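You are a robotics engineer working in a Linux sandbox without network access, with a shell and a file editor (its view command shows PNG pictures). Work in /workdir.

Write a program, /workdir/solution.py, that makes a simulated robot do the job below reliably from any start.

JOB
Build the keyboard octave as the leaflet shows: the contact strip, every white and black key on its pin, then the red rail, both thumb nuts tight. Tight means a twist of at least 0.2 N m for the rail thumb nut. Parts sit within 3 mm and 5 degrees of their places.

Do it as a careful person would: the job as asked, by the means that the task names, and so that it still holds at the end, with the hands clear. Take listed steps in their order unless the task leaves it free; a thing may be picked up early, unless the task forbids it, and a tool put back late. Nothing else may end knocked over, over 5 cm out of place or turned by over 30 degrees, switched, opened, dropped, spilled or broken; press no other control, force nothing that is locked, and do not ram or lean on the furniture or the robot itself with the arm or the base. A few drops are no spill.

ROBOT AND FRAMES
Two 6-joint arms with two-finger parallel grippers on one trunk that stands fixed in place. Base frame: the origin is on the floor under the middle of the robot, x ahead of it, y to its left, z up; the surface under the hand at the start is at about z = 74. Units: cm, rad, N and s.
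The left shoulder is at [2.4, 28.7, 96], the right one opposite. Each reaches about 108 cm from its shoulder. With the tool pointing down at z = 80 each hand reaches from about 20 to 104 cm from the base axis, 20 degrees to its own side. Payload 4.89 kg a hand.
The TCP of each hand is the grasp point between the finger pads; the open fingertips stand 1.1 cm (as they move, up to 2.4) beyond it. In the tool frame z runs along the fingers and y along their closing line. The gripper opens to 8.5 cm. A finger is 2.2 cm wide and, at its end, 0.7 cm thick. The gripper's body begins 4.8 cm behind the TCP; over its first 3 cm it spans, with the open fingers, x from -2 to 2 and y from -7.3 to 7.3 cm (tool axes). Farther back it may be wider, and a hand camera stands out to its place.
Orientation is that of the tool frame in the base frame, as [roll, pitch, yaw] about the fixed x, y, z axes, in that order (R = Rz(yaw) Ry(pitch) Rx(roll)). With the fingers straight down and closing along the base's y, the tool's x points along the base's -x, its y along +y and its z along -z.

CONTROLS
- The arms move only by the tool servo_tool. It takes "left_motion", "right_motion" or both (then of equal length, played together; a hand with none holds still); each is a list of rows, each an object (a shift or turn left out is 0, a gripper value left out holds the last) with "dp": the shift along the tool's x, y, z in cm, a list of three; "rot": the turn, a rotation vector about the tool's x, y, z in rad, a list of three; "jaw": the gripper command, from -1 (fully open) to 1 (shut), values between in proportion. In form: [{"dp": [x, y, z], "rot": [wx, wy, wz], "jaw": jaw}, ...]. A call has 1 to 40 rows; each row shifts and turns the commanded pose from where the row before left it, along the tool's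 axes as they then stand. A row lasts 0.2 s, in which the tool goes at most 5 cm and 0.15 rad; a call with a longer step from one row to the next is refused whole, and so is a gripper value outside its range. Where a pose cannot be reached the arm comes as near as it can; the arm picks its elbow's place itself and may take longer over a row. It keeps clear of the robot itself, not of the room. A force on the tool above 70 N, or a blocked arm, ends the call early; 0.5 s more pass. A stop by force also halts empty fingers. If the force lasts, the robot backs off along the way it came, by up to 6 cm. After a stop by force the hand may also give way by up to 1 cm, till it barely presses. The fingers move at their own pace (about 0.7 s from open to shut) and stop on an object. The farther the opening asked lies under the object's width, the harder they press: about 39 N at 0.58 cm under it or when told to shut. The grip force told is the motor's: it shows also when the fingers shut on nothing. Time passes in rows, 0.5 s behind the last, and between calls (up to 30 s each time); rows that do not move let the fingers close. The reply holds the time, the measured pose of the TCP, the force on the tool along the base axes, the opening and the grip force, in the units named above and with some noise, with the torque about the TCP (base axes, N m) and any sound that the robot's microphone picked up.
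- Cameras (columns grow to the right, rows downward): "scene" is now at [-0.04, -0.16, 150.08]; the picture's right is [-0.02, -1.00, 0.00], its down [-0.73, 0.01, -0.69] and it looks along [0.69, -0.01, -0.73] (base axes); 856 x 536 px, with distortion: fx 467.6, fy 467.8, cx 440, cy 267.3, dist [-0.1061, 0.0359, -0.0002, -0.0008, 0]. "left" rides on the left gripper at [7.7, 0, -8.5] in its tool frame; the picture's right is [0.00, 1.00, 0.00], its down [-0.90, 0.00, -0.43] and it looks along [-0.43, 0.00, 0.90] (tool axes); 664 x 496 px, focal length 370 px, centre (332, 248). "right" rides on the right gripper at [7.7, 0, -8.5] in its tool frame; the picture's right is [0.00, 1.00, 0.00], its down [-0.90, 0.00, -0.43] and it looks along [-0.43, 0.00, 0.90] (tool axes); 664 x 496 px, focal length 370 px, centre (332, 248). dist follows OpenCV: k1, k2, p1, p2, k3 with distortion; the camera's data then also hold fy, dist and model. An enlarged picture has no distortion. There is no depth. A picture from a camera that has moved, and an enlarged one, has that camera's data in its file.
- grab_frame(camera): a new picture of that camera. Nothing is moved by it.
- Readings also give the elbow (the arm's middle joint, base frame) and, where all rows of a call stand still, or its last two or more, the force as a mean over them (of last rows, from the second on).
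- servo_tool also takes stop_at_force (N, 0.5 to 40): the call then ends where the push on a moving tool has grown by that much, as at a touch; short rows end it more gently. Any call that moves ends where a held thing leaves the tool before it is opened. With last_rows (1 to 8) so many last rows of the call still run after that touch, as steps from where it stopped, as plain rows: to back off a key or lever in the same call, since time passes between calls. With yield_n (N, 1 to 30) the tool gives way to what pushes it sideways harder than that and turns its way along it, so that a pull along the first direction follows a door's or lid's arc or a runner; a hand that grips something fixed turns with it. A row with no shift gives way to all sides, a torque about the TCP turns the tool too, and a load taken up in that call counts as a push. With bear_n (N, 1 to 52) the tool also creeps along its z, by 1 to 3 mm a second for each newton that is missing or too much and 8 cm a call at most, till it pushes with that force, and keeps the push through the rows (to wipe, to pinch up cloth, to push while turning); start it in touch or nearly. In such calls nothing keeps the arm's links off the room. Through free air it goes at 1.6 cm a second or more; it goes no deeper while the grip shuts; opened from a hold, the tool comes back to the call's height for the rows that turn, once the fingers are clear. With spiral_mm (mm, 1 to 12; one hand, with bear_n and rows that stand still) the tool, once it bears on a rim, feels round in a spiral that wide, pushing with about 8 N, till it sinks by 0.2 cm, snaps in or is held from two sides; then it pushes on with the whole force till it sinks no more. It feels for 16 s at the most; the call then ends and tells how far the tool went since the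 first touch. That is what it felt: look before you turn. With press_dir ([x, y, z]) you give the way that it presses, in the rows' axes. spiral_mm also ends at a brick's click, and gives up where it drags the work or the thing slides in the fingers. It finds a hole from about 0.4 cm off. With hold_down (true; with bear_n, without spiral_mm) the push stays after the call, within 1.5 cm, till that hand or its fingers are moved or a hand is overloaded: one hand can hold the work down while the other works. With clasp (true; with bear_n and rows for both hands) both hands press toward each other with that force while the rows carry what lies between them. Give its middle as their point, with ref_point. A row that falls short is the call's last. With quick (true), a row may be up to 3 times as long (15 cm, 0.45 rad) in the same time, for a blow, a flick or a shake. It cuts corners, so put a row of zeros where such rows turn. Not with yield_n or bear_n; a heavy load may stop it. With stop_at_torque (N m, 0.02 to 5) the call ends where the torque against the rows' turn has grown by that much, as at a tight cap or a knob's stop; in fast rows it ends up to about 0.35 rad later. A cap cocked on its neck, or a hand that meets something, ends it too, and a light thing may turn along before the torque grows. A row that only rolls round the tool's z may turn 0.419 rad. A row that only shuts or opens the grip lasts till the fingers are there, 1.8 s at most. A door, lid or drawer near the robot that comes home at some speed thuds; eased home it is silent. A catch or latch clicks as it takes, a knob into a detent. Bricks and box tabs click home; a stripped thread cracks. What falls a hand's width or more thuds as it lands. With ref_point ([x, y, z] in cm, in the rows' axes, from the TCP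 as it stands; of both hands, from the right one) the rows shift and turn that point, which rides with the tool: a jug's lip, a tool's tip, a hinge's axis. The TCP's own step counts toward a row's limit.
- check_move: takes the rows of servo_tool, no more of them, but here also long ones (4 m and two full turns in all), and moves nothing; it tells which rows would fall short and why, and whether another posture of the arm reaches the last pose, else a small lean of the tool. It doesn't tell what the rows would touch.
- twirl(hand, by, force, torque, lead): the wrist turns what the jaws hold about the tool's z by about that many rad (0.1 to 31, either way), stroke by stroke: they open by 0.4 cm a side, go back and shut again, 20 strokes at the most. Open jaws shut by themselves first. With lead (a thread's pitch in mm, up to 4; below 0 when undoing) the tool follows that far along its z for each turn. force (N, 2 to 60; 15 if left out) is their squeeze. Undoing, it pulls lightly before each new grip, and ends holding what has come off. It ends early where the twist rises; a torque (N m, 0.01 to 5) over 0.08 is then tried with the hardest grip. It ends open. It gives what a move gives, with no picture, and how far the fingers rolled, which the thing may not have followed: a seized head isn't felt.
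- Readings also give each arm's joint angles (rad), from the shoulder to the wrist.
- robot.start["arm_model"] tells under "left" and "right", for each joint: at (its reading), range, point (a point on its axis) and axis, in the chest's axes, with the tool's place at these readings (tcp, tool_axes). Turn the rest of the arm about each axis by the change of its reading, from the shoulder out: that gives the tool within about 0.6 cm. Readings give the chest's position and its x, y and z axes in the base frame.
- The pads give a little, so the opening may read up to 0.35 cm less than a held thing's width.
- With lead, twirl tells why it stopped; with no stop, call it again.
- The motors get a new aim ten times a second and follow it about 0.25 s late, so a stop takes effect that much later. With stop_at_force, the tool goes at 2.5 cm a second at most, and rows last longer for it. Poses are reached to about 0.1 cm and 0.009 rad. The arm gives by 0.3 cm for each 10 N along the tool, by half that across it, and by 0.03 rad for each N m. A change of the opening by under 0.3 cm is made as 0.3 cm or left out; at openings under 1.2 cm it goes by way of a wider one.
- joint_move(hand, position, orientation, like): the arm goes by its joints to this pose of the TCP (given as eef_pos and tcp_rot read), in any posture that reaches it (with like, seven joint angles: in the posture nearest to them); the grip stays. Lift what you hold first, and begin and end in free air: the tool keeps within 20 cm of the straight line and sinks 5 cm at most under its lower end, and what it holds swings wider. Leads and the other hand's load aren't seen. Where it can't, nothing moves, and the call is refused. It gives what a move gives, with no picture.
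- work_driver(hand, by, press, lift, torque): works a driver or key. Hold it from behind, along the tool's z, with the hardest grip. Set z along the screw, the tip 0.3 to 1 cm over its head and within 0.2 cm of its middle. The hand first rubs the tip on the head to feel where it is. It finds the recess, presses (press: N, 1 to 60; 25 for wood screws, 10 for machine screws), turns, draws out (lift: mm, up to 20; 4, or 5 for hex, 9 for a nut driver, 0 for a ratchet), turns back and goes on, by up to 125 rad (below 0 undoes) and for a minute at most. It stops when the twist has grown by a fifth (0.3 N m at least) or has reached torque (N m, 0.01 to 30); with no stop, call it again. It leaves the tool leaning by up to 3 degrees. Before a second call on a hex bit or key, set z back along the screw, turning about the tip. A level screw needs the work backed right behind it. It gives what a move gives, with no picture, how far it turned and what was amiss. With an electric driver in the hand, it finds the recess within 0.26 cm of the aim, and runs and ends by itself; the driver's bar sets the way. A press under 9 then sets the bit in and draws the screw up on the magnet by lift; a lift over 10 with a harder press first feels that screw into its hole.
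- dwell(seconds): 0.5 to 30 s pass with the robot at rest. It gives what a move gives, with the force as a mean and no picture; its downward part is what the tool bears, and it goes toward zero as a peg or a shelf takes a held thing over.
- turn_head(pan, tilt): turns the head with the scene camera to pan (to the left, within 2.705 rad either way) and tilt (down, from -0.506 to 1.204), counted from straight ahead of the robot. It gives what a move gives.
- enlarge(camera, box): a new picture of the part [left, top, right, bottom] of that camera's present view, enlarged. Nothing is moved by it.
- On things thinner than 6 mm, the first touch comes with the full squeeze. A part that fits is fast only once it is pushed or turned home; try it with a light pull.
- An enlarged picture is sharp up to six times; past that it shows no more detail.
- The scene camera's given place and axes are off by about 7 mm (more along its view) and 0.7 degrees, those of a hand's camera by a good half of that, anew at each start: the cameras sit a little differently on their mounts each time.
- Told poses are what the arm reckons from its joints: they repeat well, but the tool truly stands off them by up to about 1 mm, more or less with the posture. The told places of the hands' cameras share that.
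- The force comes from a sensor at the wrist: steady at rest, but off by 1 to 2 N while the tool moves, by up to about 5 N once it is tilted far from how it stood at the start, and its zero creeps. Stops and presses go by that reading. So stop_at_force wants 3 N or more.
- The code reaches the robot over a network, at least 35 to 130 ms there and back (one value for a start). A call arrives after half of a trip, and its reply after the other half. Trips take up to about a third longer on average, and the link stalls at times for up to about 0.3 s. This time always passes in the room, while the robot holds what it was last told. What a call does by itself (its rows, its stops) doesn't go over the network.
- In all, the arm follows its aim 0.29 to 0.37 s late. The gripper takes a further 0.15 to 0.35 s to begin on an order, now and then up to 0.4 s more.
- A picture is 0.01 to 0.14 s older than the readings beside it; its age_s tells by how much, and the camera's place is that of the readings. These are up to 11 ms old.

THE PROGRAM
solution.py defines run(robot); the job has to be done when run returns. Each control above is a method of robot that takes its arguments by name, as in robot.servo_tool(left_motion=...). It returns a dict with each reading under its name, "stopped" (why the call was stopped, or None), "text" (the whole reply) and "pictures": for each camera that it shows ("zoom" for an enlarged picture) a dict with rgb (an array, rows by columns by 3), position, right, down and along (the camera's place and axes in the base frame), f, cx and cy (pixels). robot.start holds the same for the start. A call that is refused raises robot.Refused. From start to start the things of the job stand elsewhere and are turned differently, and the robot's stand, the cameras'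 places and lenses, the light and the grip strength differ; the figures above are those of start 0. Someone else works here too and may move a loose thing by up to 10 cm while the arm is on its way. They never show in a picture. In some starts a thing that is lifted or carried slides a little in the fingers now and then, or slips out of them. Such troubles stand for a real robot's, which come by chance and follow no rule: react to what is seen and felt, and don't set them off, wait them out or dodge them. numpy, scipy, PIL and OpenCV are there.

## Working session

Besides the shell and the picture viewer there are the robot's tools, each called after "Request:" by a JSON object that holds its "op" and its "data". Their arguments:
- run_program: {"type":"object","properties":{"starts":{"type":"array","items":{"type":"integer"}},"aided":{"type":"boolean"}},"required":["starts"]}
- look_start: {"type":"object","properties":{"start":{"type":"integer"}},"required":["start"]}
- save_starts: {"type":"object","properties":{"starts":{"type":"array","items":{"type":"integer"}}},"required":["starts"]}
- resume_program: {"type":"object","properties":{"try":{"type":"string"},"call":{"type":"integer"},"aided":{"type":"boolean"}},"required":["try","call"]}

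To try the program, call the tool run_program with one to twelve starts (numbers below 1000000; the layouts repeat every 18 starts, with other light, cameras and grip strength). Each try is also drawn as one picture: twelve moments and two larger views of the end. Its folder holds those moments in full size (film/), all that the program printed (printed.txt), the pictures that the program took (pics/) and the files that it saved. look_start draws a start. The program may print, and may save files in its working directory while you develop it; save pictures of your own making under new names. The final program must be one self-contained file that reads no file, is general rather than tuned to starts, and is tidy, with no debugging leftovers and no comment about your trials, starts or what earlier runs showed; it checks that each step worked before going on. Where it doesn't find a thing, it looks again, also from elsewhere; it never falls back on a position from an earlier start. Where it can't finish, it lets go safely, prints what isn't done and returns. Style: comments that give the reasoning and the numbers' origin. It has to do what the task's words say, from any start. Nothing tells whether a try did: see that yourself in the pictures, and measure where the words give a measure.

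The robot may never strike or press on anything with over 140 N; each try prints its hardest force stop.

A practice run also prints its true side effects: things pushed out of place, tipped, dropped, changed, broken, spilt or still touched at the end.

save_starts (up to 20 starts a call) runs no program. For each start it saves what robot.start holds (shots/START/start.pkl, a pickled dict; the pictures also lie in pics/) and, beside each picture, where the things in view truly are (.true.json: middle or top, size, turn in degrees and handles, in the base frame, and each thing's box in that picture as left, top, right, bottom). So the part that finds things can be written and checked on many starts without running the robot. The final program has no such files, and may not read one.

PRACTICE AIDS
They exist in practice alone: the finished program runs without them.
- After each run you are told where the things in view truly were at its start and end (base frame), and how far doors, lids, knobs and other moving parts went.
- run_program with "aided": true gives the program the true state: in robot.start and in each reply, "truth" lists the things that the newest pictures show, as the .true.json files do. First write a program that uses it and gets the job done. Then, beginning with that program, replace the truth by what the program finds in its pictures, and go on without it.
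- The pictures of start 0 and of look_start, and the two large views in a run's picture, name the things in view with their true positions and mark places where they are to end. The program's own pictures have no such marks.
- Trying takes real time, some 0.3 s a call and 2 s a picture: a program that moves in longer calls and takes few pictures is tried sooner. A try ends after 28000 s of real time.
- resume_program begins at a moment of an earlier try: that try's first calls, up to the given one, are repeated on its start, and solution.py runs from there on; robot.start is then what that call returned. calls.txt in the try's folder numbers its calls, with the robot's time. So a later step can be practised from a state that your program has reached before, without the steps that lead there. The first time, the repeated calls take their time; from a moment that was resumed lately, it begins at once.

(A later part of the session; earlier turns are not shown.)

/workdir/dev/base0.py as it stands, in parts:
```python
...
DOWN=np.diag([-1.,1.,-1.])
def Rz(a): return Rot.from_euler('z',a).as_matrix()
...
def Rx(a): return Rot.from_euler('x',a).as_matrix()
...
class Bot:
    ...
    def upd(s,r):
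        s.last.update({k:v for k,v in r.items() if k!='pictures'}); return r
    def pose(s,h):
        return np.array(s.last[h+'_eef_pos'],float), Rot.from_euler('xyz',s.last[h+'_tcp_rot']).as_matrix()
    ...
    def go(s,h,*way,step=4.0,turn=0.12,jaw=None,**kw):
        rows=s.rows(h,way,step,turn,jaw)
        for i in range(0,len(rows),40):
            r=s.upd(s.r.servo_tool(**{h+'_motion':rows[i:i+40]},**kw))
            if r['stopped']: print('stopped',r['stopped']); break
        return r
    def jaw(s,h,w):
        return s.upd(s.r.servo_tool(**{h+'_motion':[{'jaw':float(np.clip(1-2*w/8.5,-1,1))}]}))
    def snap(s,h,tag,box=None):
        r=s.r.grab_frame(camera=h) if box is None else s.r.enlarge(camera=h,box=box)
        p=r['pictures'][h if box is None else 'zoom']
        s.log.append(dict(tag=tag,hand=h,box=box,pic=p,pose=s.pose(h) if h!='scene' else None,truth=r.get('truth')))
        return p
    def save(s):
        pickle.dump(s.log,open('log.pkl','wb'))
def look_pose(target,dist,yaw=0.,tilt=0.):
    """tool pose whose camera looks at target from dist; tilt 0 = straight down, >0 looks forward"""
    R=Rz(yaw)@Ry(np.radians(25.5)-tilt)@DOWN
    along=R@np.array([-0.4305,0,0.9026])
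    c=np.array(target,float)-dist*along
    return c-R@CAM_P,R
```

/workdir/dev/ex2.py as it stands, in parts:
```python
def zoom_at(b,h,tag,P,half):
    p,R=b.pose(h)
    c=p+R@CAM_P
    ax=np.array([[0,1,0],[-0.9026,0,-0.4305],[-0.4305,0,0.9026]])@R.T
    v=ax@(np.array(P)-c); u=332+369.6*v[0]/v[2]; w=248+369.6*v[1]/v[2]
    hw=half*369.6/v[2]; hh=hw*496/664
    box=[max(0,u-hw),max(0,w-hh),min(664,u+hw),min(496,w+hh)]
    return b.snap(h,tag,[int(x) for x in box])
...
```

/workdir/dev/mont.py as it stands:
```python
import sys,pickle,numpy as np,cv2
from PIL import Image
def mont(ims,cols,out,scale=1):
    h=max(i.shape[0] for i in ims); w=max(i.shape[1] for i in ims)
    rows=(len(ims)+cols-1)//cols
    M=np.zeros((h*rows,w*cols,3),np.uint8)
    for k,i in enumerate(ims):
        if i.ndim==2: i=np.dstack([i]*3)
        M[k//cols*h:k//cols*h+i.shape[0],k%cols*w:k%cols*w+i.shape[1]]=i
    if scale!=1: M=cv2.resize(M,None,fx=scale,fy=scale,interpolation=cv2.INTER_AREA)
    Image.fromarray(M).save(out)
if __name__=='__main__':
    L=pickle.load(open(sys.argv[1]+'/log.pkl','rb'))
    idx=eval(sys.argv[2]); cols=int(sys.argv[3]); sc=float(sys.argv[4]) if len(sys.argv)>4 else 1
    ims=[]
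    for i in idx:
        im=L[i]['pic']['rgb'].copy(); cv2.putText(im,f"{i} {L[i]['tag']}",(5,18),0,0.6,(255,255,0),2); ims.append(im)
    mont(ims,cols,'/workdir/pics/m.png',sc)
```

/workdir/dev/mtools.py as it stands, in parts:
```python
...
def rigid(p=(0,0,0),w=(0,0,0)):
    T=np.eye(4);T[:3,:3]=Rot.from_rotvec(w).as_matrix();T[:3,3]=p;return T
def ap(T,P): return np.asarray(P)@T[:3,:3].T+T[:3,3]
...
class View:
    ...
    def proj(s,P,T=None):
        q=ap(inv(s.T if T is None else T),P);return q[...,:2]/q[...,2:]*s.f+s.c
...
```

View /workdir/pics/m.png

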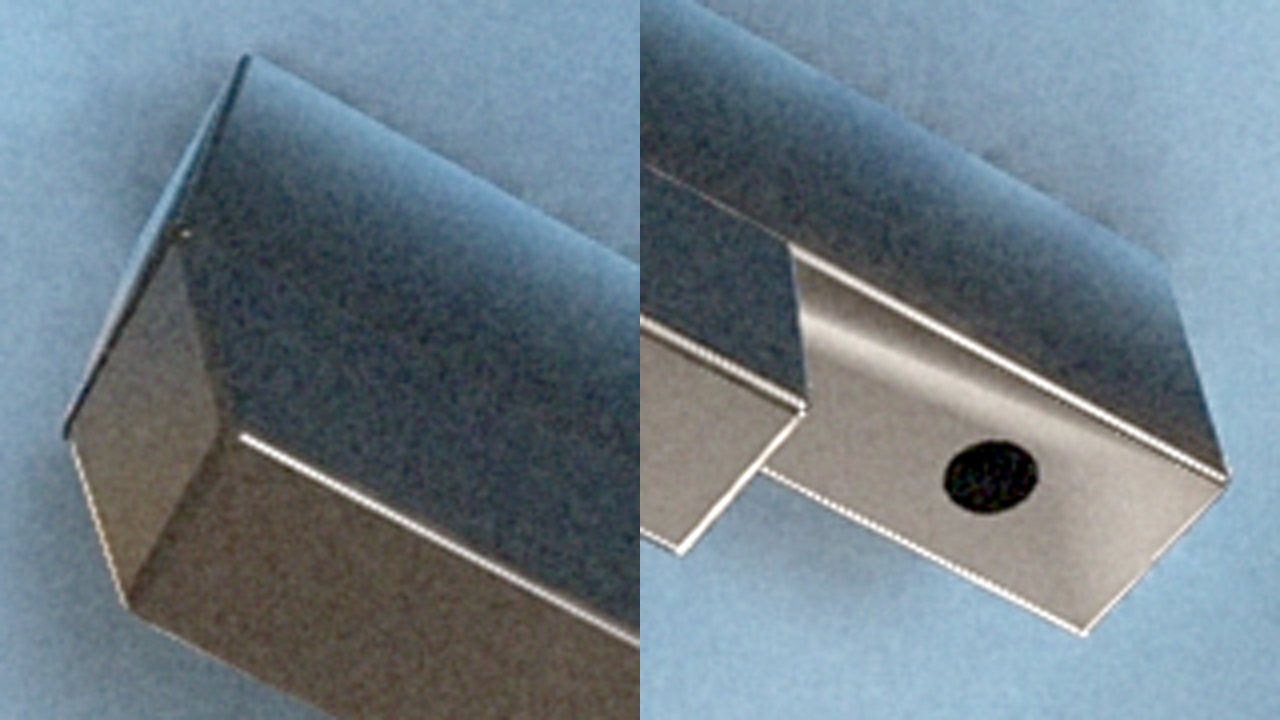

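```bash
cd /workdir; cat > dev/meas5.py <<'E'
import sys;sys.path.insert(0,'/workdir/dev')
from mtools import *
L=pickle.load(open('/workdir/runs/005_start2/log.pkl','rb'))
v=View(L[6]['pic'])
A=lambda u,w:(60+(u+.5)/4-.5,20+(w+.5)/4-.5);B=lambda u,w:(450+(u-640+.5)/4-.5,220+(w+.5)/4-.5)
def pts(d):
    l,w,h1,h2,xs,xn,wt,hx,wb=d
    return np.array([(-l,w,0),(-l,w,h1),(-l,-w,h1),(xn,wt,h2),(xn,-wt,h2),(xs,wt,h2),(xs,-wt,h2),(xs,wb,h1),(l,w,h1),(l,-w,h1),(l,w,0),(hx,0,h1)])
obs=np.array([A(247,54),A(183,232),A(66,438),A(228,424),A(128,606),B(805,406),B(680,553),B(790,243),B(1230,478),B(1086,634),B(1164,262),B(991,477)])
for sg in (1,-1):
    def res(x):
        P=pts(x[6:])*[1,sg,1];T=rigid((86.9,-27.6,75.05))@rigid(x[:3],x[3:6])@rigid(w=(0,0,np.radians(58)))
        return np.r_[(v.proj(ap(T,P))-obs).ravel(),x[3:5]/.007,(x[6]-5.05)/.005,(x[9]-2.9)/.04]
    r=least_squares(res,[0,0,0,0,0,0,5.05,.55,1.8,2.9,2.8,-4.4,.47,4.05,.55]);print(r.cost,r.x.round(3))
E
python3 dev/meas5.py; python3 dev/mont.py runs/005_start2 "[10,11,12,13]" 2
```

```text
2.495170040663017 [-3.630e-01  2.780e-01 -1.300e-02  1.000e-03 -2.000e-03 -1.000e-03
  5.050e+00  5.470e-01  1.773e+00  2.882e+00  2.494e+00 -4.610e+00
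  4.680e-01  4.076e+00  5.610e-01]
2.4951700406663644 [-3.630e-01  2.780e-01 -1.300e-02  1.000e-03 -2.000e-03 -1.000e-03
  5.050e+00 -5.470e-01  1.773e+00  2.882e+00  2.494e+00 -4.610e+00
 -4.680e-01  4.076e+00 -5.610e-01]
```

View /workdir/pics/m.png

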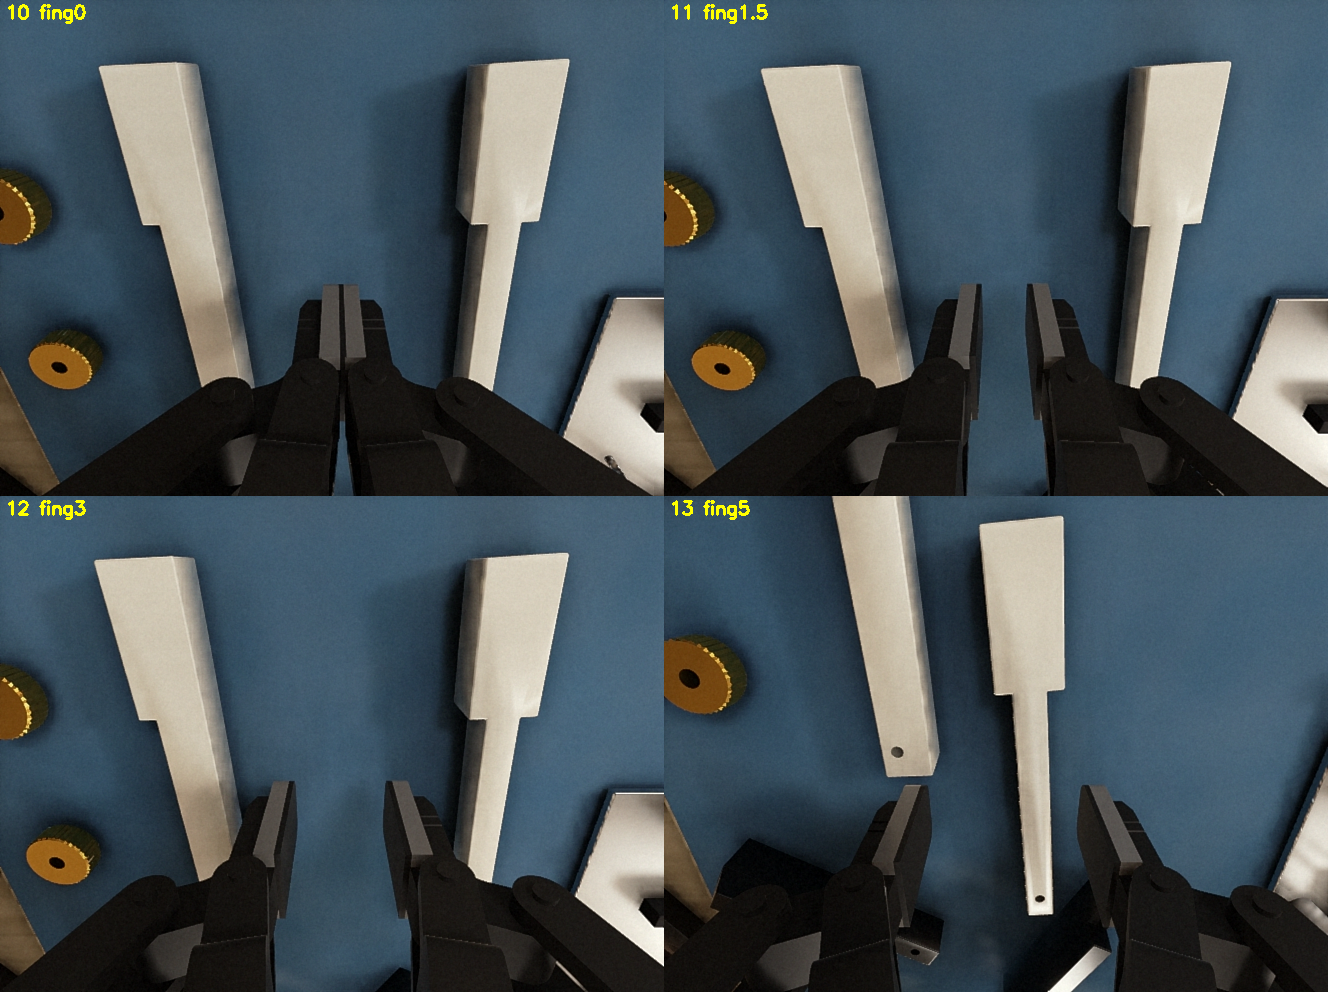

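```bash
cd /workdir; cat > dev/ex3.py <<'E'
import time
def run(robot):
    b=Bot(robot); t0=time.time()
    def show(tag,h,aim=None):
        p,R=b.pose(h); l=b.last
        print(tag,'t',l['clock'],'real',round(time.time()-t0),p if aim is None else (p-aim).round(2),Rot.from_matrix(R).as_euler('xyz').round(3),'F',l[h+'_force'],'T',l[h+'_ft_torque'],'w',l[h+'_grip_width'],l[h+'_finger_force'])
    # does the commanded pose persist?
    p0,R0=b.pose('left')
    b.upd(robot.servo_tool(left_motion=[{'dp':[-4,0,0]}]*4)); show('a','left',p0)
    b.upd(robot.servo_tool(left_motion=[{'dp':[0,0,0]}])); show('b','left',p0)
    b.upd(robot.servo_tool(left_motion=[{'dp':[0,0.05,0]}])); show('c','left',p0)
    b.upd(robot.servo_tool(left_motion=[{'dp':[0,0.05,0]}])); show('d','left',p0)
    b.upd(robot.servo_tool(left_motion=[{'dp':[0.1,0,0]}])); show('e','left',p0)
    b.upd(robot.servo_tool(left_motion=[{'dp':[0,0,0.1]}])); show('f','left',p0)
    b.upd(robot.servo_tool(left_motion=[{'dp':[3.975,-0.025,-0.025]}]*4+[{}])); show('g','left',p0)
    b.upd(robot.servo_tool(left_motion=[{'dp':[0,0,0]}])); show('h','left',p0)
    # finger profile
    b.go('left',([55,8,100],Rz(1.571)@DOWN),jaw=1-2*1.5/8.5)
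    b.go('right',([55,-14,92],Rx(1.125)@Rz(-1.571)@DOWN),jaw=-1); b.upd(robot.dwell(seconds=.5))
    b.snap('right','prof'); zoom_at(b,'right','profz',[55,8,100],4)
    b.go('right',([60,-30,100],DOWN))
    # rail
    R=Rz(1.571)@DOWN
    b.go('left',([91,30.67,84],R),jaw=1-2*3.6/8.5); b.upd(robot.dwell(seconds=.5))
    b.go('left',([91,30.67,78.5],R),step=1); b.jaw('left',0); show('rail','left')
    b.go('left',([91,30.67,86],R),([87.45,5.17,86],R),([87.45,5.17,83.7],R)); b.upd(robot.dwell(seconds=.5))
    b.go('left',([87.45,5.17,83.7],R)); show('above','left')
    b.snap('left','railheld')
    b.go('left',([87.45,5.17,80.3],R),step=.3,stop_at_force=8); show('down','left')
    b.jaw('left',3.2); b.go('left',([86,5.17,90],R)); r=b.upd(robot.grab_frame(camera='scene'))
    print([t for t in r['truth'] if 'rail' in t['name']])
    b.go('left',([60,35,100],DOWN))
    # nut
    b.go('right',([76,-30.5,84],DOWN),jaw=1-2*4/8.5); b.upd(robot.dwell(seconds=.5))
    b.go('right',([76,-30.5,77.7],DOWN),step=1); b.jaw('right',0); show('nut','right')
    b.go('right',([76,-30.5,87],DOWN),([87.45,-6,87],DOWN),([87.45,-6,84],DOWN)); b.upd(robot.dwell(seconds=.5))
    b.go('right',([87.45,-6,84],DOWN)); show('above','right')
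    b.snap('right','nutheld')
    r=b.go('right',([87.45,-6,81.5],DOWN),step=.2,stop_at_force=5); show('down','right'); print(r['text'].split('\n')[-3:])
    b.snap('scene','nuton',[460,170,520,210])
    r=b.upd(robot.twirl(hand='right',by=3.14,lead=1.0)); print(r['text']); show('tw','right')
    r=b.upd(robot.grab_frame(camera='scene')); print([t for t in r['truth'] if 'nut' in t['name']])
    r=b.upd(robot.twirl(hand='right',by=12.56,lead=1.0,torque=.3)); print(r['stopped'],r['text'][:300]); show('tw','right')
    r=b.upd(robot.grab_frame(camera='scene')); print([t for t in r['truth'] if 'nut' in t['name']])
    b.snap('scene','nuton',[460,170,520,210])
    b.save()
E
sed -n '1,8p' dev/ex2.py > dev/zoomat.py; cat dev/base0.py dev/zoomat.py dev/ex3.py > solution.py
```

```text
(no output)
```

Request:
{"op": "run_program", "data": {"starts": [2], "aided": true}}

```text
start 2: the program crashed; ended at 17 s after 13 calls; force stops 0; side effects: none; picture: runs/006_start2/film.png
truly, at the start (base frame, cm): contact strip middle [85.0, 29.5, 76.6], turned -90.0 degrees; red hinge rail middle [91.0, 29.5, 76.5], turned -90.0 degrees; right notched white key middle [72.0, 37.5, 76.0], turned -87.0 degrees; twice notched white key middle [59.2, -3.5, 75.7], turned 113.0 degrees; left notched white key middle [75.9, 46.8, 74.9], turned 91.0 degrees; right notched white key middle [72.0, -24.0, 76.0], turned -88.0 degrees; twice notched white key middle [72.0, 32.0, 76.0], turned -92.0 degrees; twice notched white key middle [72.0, -13.0, 76.0], turned -87.0 degrees; left notched white key middle [72.0, 26.5, 76.0], turned -88.0 degrees; loose black key middle [89.4, -17.1, 76.5], turned 61.0 degrees; loose black key middle [94.6, -3.4, 76.5], turned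 -47.0 degrees; loose black key middle [86.9, -27.6, 76.5], turned -32.0 degrees; loose black key middle [90.3, -38.6, 74.6], turned -24.0 degrees; loose black key middle [77.4, -40.0, 75.4], turned 70.0 degrees; rail thumb nut middle [69.0, -30.5, 75.7], turned -90.0 degrees; rail thumb nut middle [76.0, -30.5, 75.7], turned -90.0 degrees
truly, at the end (base frame, cm): contact strip middle [85.0, 29.5, 76.6], turned -90.0 degrees; red hinge rail middle [91.0, 29.5, 76.5], turned -90.0 degrees; right notched white key middle [72.0, 37.5, 76.0], turned -87.0 degrees; twice notched white key middle [59.2, -3.5, 75.7], turned 113.0 degrees; left notched white key middle [75.9, 46.8, 74.9], turned 91.0 degrees; right notched white key middle [72.0, -24.0, 76.0], turned -88.0 degrees; twice notched white key middle [72.0, 32.0, 76.0], turned -92.0 degrees; twice notched white key middle [72.0, -13.0, 76.0], turned -87.0 degrees; left notched white key middle [72.0, 26.5, 76.0], turned -88.0 degrees; loose black key middle [89.4, -17.1, 76.5], turned 61.0 degrees; loose black key middle [94.6, -3.4, 76.5], turned -47.0 degrees; loose black key middle [86.9, -27.6, 76.5], turned -32.0 degrees; loose black key middle [90.3, -38.6, 74.6], turned -24.0 degrees; keyboard parts board middle [79.0, 4.0, 75.0], turned -90.0 degrees; keyboard chassis middle [81.0, 4.0, 77.9], turned -90.0 degrees
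a t 1.5 real 2 [ 1.597e+01 -1.000e-02  5.000e-02] [-3.14e+00 -2.00e-03 -3.14e+00] F [0.1, 0.3, -0.1] T [-0.06, 0.03, -0.01] w 8.53 0.0
b t 2.4 real 3 [15.98  0.02 -0.03] [-3.14e+00  2.00e-03 -3.14e+00] F [-0.2, 0.1, -0.1] T [-0.01, -0.02, 0.0] w 8.53 0.1
c t 3.2 real 5 [15.98  0.03 -0.02] [-3.14e+00  2.00e-03 -3.14e+00] F [-0.2, 0.2, -0.3] T [-0.02, -0.02, 0.0] w 8.53 0.0
d t 4.1 real 6 [15.97  0.14 -0.03] [-3.14e+00  2.00e-03 -3.14e+00] F [-0.5, 0.2, 0.2] T [-0.03, -0.07, 0.0] w 8.53 0.0
e t 5.0 real 7 [15.88  0.11 -0.02] [-3.14e+00  2.00e-03 -3.14e+00] F [-0.2, 0.0, -0.1] T [0.0, -0.03, 0.01] w 8.53 0.1
f t 5.9 real 8 [15.86  0.1  -0.09] [-3.14e+00  2.00e-03 -3.14e+00] F [-0.1, 0.2, 0.1] T [-0.03, -0.01, 0.01] w 8.53 0.1
g t 7.5 real 11 [-0.02  0.07  0.  ] [-3.14e+00  3.00e-03 -3.14e+00] F [0.4, -0.2, 0.0] T [0.02, 0.06, 0.0] w 8.53 0.1
h t 8.4 real 12 [ 0.    0.06 -0.01] [-3.14e+00  2.00e-03 -3.14e+00] F [0.3, -0.3, -0.1] T [0.05, 0.05, 0.0] w 8.53 0.2
Traceback (most recent call last):
  File "solution.py", line 77, in run
    b.snap('right','prof'); zoom_at(b,'right','profz',[55,8,100],4)
                            ~~~~~~~^^^^^^^^^^^^^^^^^^^^^^^^^^^^^^^^
  File "solution.py", line 57, in zoom_at
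    return b.snap(h,tag,[int(x) for x in box])
           ~~~~~~^^^^^^^^^^^^^^^^^^^^^^^^^^^^^
  File "solution.py", line 38, in snap
    r=s.r.grab_frame(camera=h) if box is None else s.r.enlarge(camera=h,box=box)
                                                   ~~~~~~~~~~~^^^^^^^^^^^^^^^^^^
Refused: -66 is not a number from 0 to 496
```

```bash
cd /workdir; grep -v -E '^(left|right|chest|head)' runs/006_start2/printed.txt | cut -c1-420;  python3 dev/mont.py runs/006_start2 "[0,1,2,3,4,5]" 3 0.75
```

```text
a t 1.5 real 2 [ 1.597e+01 -1.000e-02  5.000e-02] [-3.14e+00 -2.00e-03 -3.14e+00] F [0.1, 0.3, -0.1] T [-0.06, 0.03, -0.01] w 8.53 0.0
b t 2.4 real 3 [15.98  0.02 -0.03] [-3.14e+00  2.00e-03 -3.14e+00] F [-0.2, 0.1, -0.1] T [-0.01, -0.02, 0.0] w 8.53 0.1
c t 3.2 real 5 [15.98  0.03 -0.02] [-3.14e+00  2.00e-03 -3.14e+00] F [-0.2, 0.2, -0.3] T [-0.02, -0.02, 0.0] w 8.53 0.0
d t 4.1 real 6 [15.97  0.14 -0.03] [-3.14e+00  2.00e-03 -3.14e+00] F [-0.5, 0.2, 0.2] T [-0.03, -0.07, 0.0] w 8.53 0.0
e t 5.0 real 7 [15.88  0.11 -0.02] [-3.14e+00  2.00e-03 -3.14e+00] F [-0.2, 0.0, -0.1] T [0.0, -0.03, 0.01] w 8.53 0.1
f t 5.9 real 8 [15.86  0.1  -0.09] [-3.14e+00  2.00e-03 -3.14e+00] F [-0.1, 0.2, 0.1] T [-0.03, -0.01, 0.01] w 8.53 0.1
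g t 7.5 real 11 [-0.02  0.07  0.  ] [-3.14e+00  3.00e-03 -3.14e+00] F [0.4, -0.2, 0.0] T [0.02, 0.06, 0.0] w 8.53 0.1
h t 8.4 real 12 [ 0.    0.06 -0.01] [-3.14e+00  2.00e-03 -3.14e+00] F [0.3, -0.3, -0.1] T [0.05, 0.05, 0.0] w 8.53 0.2
Traceback (most recent call last):
  File "solution.py", line 77, in run
    b.snap('right','prof'); zoom_at(b,'right','profz',[55,8,100],4)
                            ~~~~~~~^^^^^^^^^^^^^^^^^^^^^^^^^^^^^^^^
  File "solution.py", line 57, in zoom_at
    return b.snap(h,tag,[int(x) for x in box])
           ~~~~~~^^^^^^^^^^^^^^^^^^^^^^^^^^^^^
  File "solution.py", line 38, in snap
    r=s.r.grab_frame(camera=h) if box is None else s.r.enlarge(camera=h,box=box)
                                                   ~~~~~~~~~~~^^^^^^^^^^^^^^^^^^
Refused: -66 is not a number from 0 to 496Traceback (most recent call last):
  File "/workdir/dev/mont.py", line 13, in <module>
    L=pickle.load(open(sys.argv[1]+'/log.pkl','rb'))
                  ~~~~^^^^^^^^^^^^^^^^^^^^^^^^^^^^^
FileNotFoundError: [Errno 2] No such file or directory: 'runs/006_start2/log.pkl'
```

View /workdir/pics/m.png

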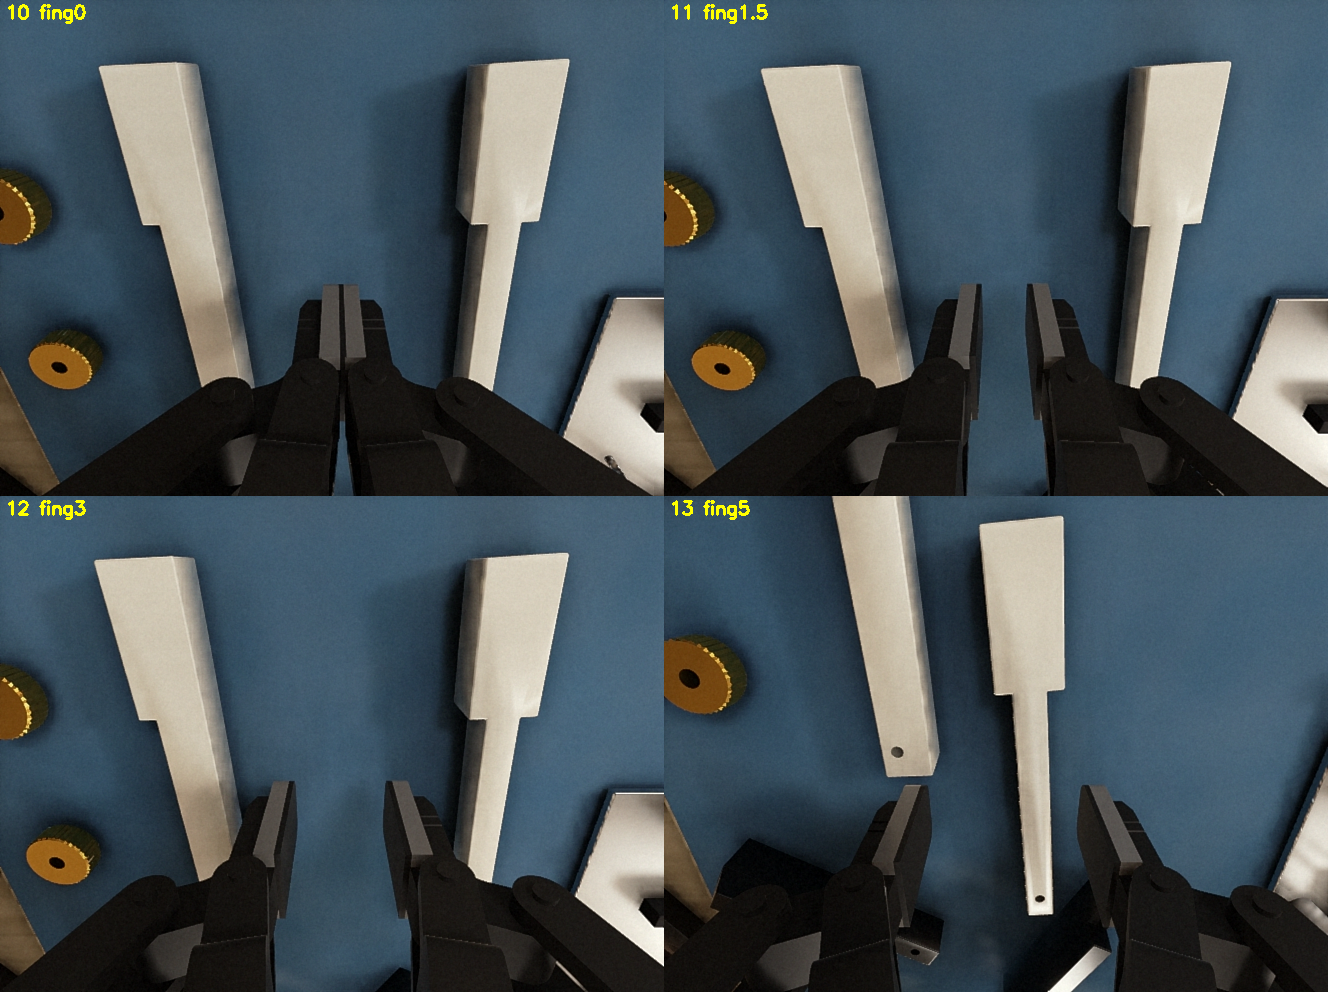

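```bash
cd /workdir; python3 - <<'E'
s=open('dev/ex3.py').read()
a=s.index("    # does the commanded"); b=s.index("    # finger profile")
s=s[:a]+s[b:]
s=s.replace("b.go('right',([55,-14,92],Rx(1.125)@Rz(-1.571)@DOWN),jaw=-1)","b.go('right',look_pose([55,8,100],26,1.571,1.5),jaw=-1)")
open('dev/ex3.py','w').write(s)
E
cat dev/base0.py dev/zoomat.py dev/ex3.py > solution.py
```

```text
(no output)
```

Request:
{"op": "run_program", "data": {"starts": [2], "aided": true}}

```text
start 2: the program ran to its end; ended at 121 s after 34 calls; force stops 0; side effects: none; picture: runs/007_start2/film.png
truly, at the start (base frame, cm): contact strip middle [85.0, 29.5, 76.6], turned -90.0 degrees; red hinge rail middle [91.0, 29.5, 76.5], turned -90.0 degrees; right notched white key middle [72.0, 37.5, 76.0], turned -87.0 degrees; twice notched white key middle [59.2, -3.5, 75.7], turned 113.0 degrees; left notched white key middle [75.9, 46.8, 74.9], turned 91.0 degrees; right notched white key middle [72.0, -24.0, 76.0], turned -88.0 degrees; twice notched white key middle [72.0, 32.0, 76.0], turned -92.0 degrees; twice notched white key middle [72.0, -13.0, 76.0], turned -87.0 degrees; left notched white key middle [72.0, 26.5, 76.0], turned -88.0 degrees; loose black key middle [89.4, -17.1, 76.5], turned 61.0 degrees; loose black key middle [94.6, -3.4, 76.5], turned -47.0 degrees; loose black key middle [86.9, -27.6, 76.5], turned -32.0 degrees; loose black key middle [90.3, -38.6, 74.6], turned -24.0 degrees; loose black key middle [77.4, -40.0, 75.4], turned 70.0 degrees; rail thumb nut middle [69.0, -30.5, 75.7], turned -90.0 degrees; rail thumb nut middle [76.0, -30.5, 75.7], turned -90.0 degrees
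truly, at the end (base frame, cm): contact strip middle [85.0, 29.5, 76.6], turned -90.0 degrees; red hinge rail middle [87.5, 4.0, 79.0], turned -90.0 degrees; right notched white key middle [72.0, 37.5, 76.0], turned -87.0 degrees; twice notched white key middle [59.2, -3.5, 75.7], turned 113.0 degrees; left notched white key middle [75.9, 46.8, 74.9], turned 91.0 degrees; twice notched white key middle [72.0, 32.0, 76.0], turned -92.0 degrees; twice notched white key middle [72.0, -13.0, 76.0], turned -87.0 degrees; left notched white key middle [72.0, 26.5, 76.0], turned -88.0 degrees; loose black key middle [89.4, -17.1, 76.5], turned 61.0 degrees; loose black key middle [94.6, -3.4, 76.5], turned -47.0 degrees; loose black key middle [86.9, -27.6, 76.5], turned -32.0 degrees; rail thumb nut middle [87.5, -6.0, 80.4], turned 91.0 degrees; keyboard chassis middle [81.0, 4.0, 77.9], turned -90.0 degrees; keyboard parts board middle [79.0, 4.0, 75.0], turned -90.0 degrees; keyboard octave leaflet middle [112.4, 8.9, 87.3], turned -96.0 degrees; teal t-shirt middle [119.2, -34.7, 78.4], its own corners (two of the hem, then the upper outer ends) [[109.8, -35.5, 74.3], [120.2, -32.9, 74.2], [111.1, -47.6, 75.2], [112.3, -28.8, 74.1]], the middle of its top edge [130.2, -37.9, 74.5], 12% lying open
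3], 'yaw': -90.0, 'tilt': 0, 'foot_top_z': [75.1, 76.4]}]
nut t 40.5 real 79 [ 76.   -30.58  77.66] [-3.14   0.    -3.136] F [0.3, -0.6, -0.2] T [0.05, 0.04, 0.0] w 2.58 37.0
above t 45.5 real 90 [87.46 -6.03 84.04] [-3.138  0.    -3.138] F [0.4, -0.1, -1.3] T [0.02, 0.05, 0.0] w 2.58 36.9
stopped stopped in row 9 (right hand): the force on the tool changed by as much as was asked; the commanded pose now lies on the row's line, as far along as the tool got
down t 48.0 real 99 [87.47 -6.01 82.58] [-3.136e+00  1.000e-03  3.138e+00] F [0.4, -0.3, 0.3] T [0.0, 0.06, 0.02] w 2.58 36.8
['chest axes: [[1.0, 0.0, 0.0], [0.0, 1.0, 0.0], [0.0, 0.0, 1.0]]', 'head pan, tilt: [0.045, 0.824]', "stopped in row 9 (right hand): the force on the tool changed by as much as was asked; the commanded pose now lies on the row's line, as far along as the tool got"]
clock: 66.6
left_eef_pos: [59.99, 34.9, 99.98]
left_tcp_rot: [3.138, 0.0, -3.14]
left_force: [-0.3, 0.1, -0.3]
left_mean force: [-0.2, 0.19, -0.22]
left_ft_torque: [-0.02, -0.03, 0.0]
left_grip_width: 3.23
left_finger_force: 0.1
left_joint angles: [-0.117, 0.145, 0.0, 1.787, 1.932, 1.574, -0.115]
left_elbow: [12.2, 42.0, 138.11]
right_eef_pos: [87.4, -6.0, 82.5]
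right_tcp_rot: [-3.138, 0.003, 3.14]
right_force: [0.5, -0.1, 0.0]
right_mean force: [0.55, -0.07, -0.16]
right_ft_torque: [0.03, 0.06, 0.0]
right_grip_width: 3.88
right_finger_force: 0.1
right_joint angles: [0.267, 1.173, 0.0, 0.545, 1.721, 1.574, 0.267]
right_elbow: [43.6, -31.01, 112.5]
chest position: [0.0, -0.0, 95.99]
chest axes: [[1.0, 0.0, 0.0], [0.0, 1.0, 0.0], [0.0, 0.0, 1.0]]
head pan, tilt: [0.045, 0.824]
fingers rolled: 3.142
strokes: 3
tw t 66.6 real 163 [87.4 -6.  82.5] [-3.138e+00  3.000e-03  3.140e+00] F [0.5, -0.1, 0.0] T [0.03, 0.06, 0.0] w 3.88 0.1
[{'name': 'rail thumb nut', 'centre': [87.5, -6.0, 80.6], 'size': [2.6, 2.6, 1.3], 'yaw': 91.0, 'tilt': 0, 'foot_top_z': [80.0, 81.3]}]
None clock: 120.7
left_eef_pos: [59.99, 34.9, 99.98]
left_tcp_rot: [3.138, 0.0, -3.14]
left_force: [0.0, 0.6, -0.2]
left_mean force: [0.13, 0.4, -0.19]
left_ft_torque: [-0.07, 0.0, 0.01]
left_grip_width: 3.23
left_finger_force: 0.1
left_joint angles: [-0.117, 0.145, 0.0, 1.787, 1.932, 1.574, -0.115]
left
tw t 120.7 real 338 [87.44 -6.   82.28] [-3.131e+00  2.000e-03 -3.134e+00] F [0.8, -0.2, -0.9] T [0.03, 0.11, -0.01] w 3.88 0.0
[{'name': 'rail thumb nut', 'centre': [87.5, -6.0, 80.4], 'size': [2.6, 2.6, 1.3], 'yaw': 91.0, 'tilt': 0, 'foot_top_z': [79.8, 81.1]}]
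```

```bash
cd /workdir; grep -v -E '^(left|right|chest|head)' runs/007_start2/printed.txt | cut -c1-420|head -12;  python3 dev/mont.py runs/007_start2 "[0,1,2,3,4,5]" 3 0.75
```

```text
rail t 19.9 real 34 [91.01 30.66 78.5 ] [-3.136  0.005 -1.571] F [0.1, 0.3, -0.3] T [-0.03, 0.06, 0.04] w 2.21 36.9
above t 24.6 real 44 [87.47  5.19 83.73] [-3.138  0.007 -1.571] F [-0.1, -0.1, -1.6] T [0.03, 0.0, 0.01] w 2.21 36.4
stopped stopped in row 12 (left hand): the force on the tool changed by as much as was asked; the commanded pose now lies on the row's line, as far along as the tool got
down t 27.8 real 54 [87.46  5.17 80.94] [-3.138  0.004 -1.571] F [-0.4, 0.0, 1.1] T [0.19, 0.0, 0.03] w 2.21 36.9
[{'name': 'red hinge rail', 'centre': [87.5, 4.0, 79.0], 'size': [22.0, 2.2, 0.9], 'yaw': -90.0, 'tilt': 0, 'foot_top_z': [78.5, 79.4]}, {'name': 'rail thumb nut', 'centre': [69.0, -30.5, 75.7], 'size': [2.6, 2.6, 1.3], 'yaw': -90.0, 'tilt': 0, 'foot_top_z': [75.1, 76.4]}, {'name': 'rail thumb nut', 'centre': [76.0, -30.5, 75.7], 'size': [2.6, 2.6, 1.3], 'yaw': -90.0, 'tilt': 0, 'foot_top_z': [75.1, 76.4]}]
nut t 40.5 real 79 [ 76.   -30.58  77.66] [-3.14   0.    -3.136] F [0.3, -0.6, -0.2] T [0.05, 0.04, 0.0] w 2.58 37.0
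above t 45.5 real 90 [87.46 -6.03 84.04] [-3.138  0.    -3.138] F [0.4, -0.1, -1.3] T [0.02, 0.05, 0.0] w 2.58 36.9
stopped stopped in row 9 (right hand): the force on the tool changed by as much as was asked; the commanded pose now lies on the row's line, as far along as the tool got
down t 48.0 real 99 [87.47 -6.01 82.58] [-3.136e+00  1.000e-03  3.138e+00] F [0.4, -0.3, 0.3] T [0.0, 0.06, 0.02] w 2.58 36.8
['chest axes: [[1.0, 0.0, 0.0], [0.0, 1.0, 0.0], [0.0, 0.0, 1.0]]', 'head pan, tilt: [0.045, 0.824]', "stopped in row 9 (right hand): the force on the tool changed by as much as was asked; the commanded pose now lies on the row's line, as far along as the tool got"]
clock: 66.6
fingers rolled: 3.142
```

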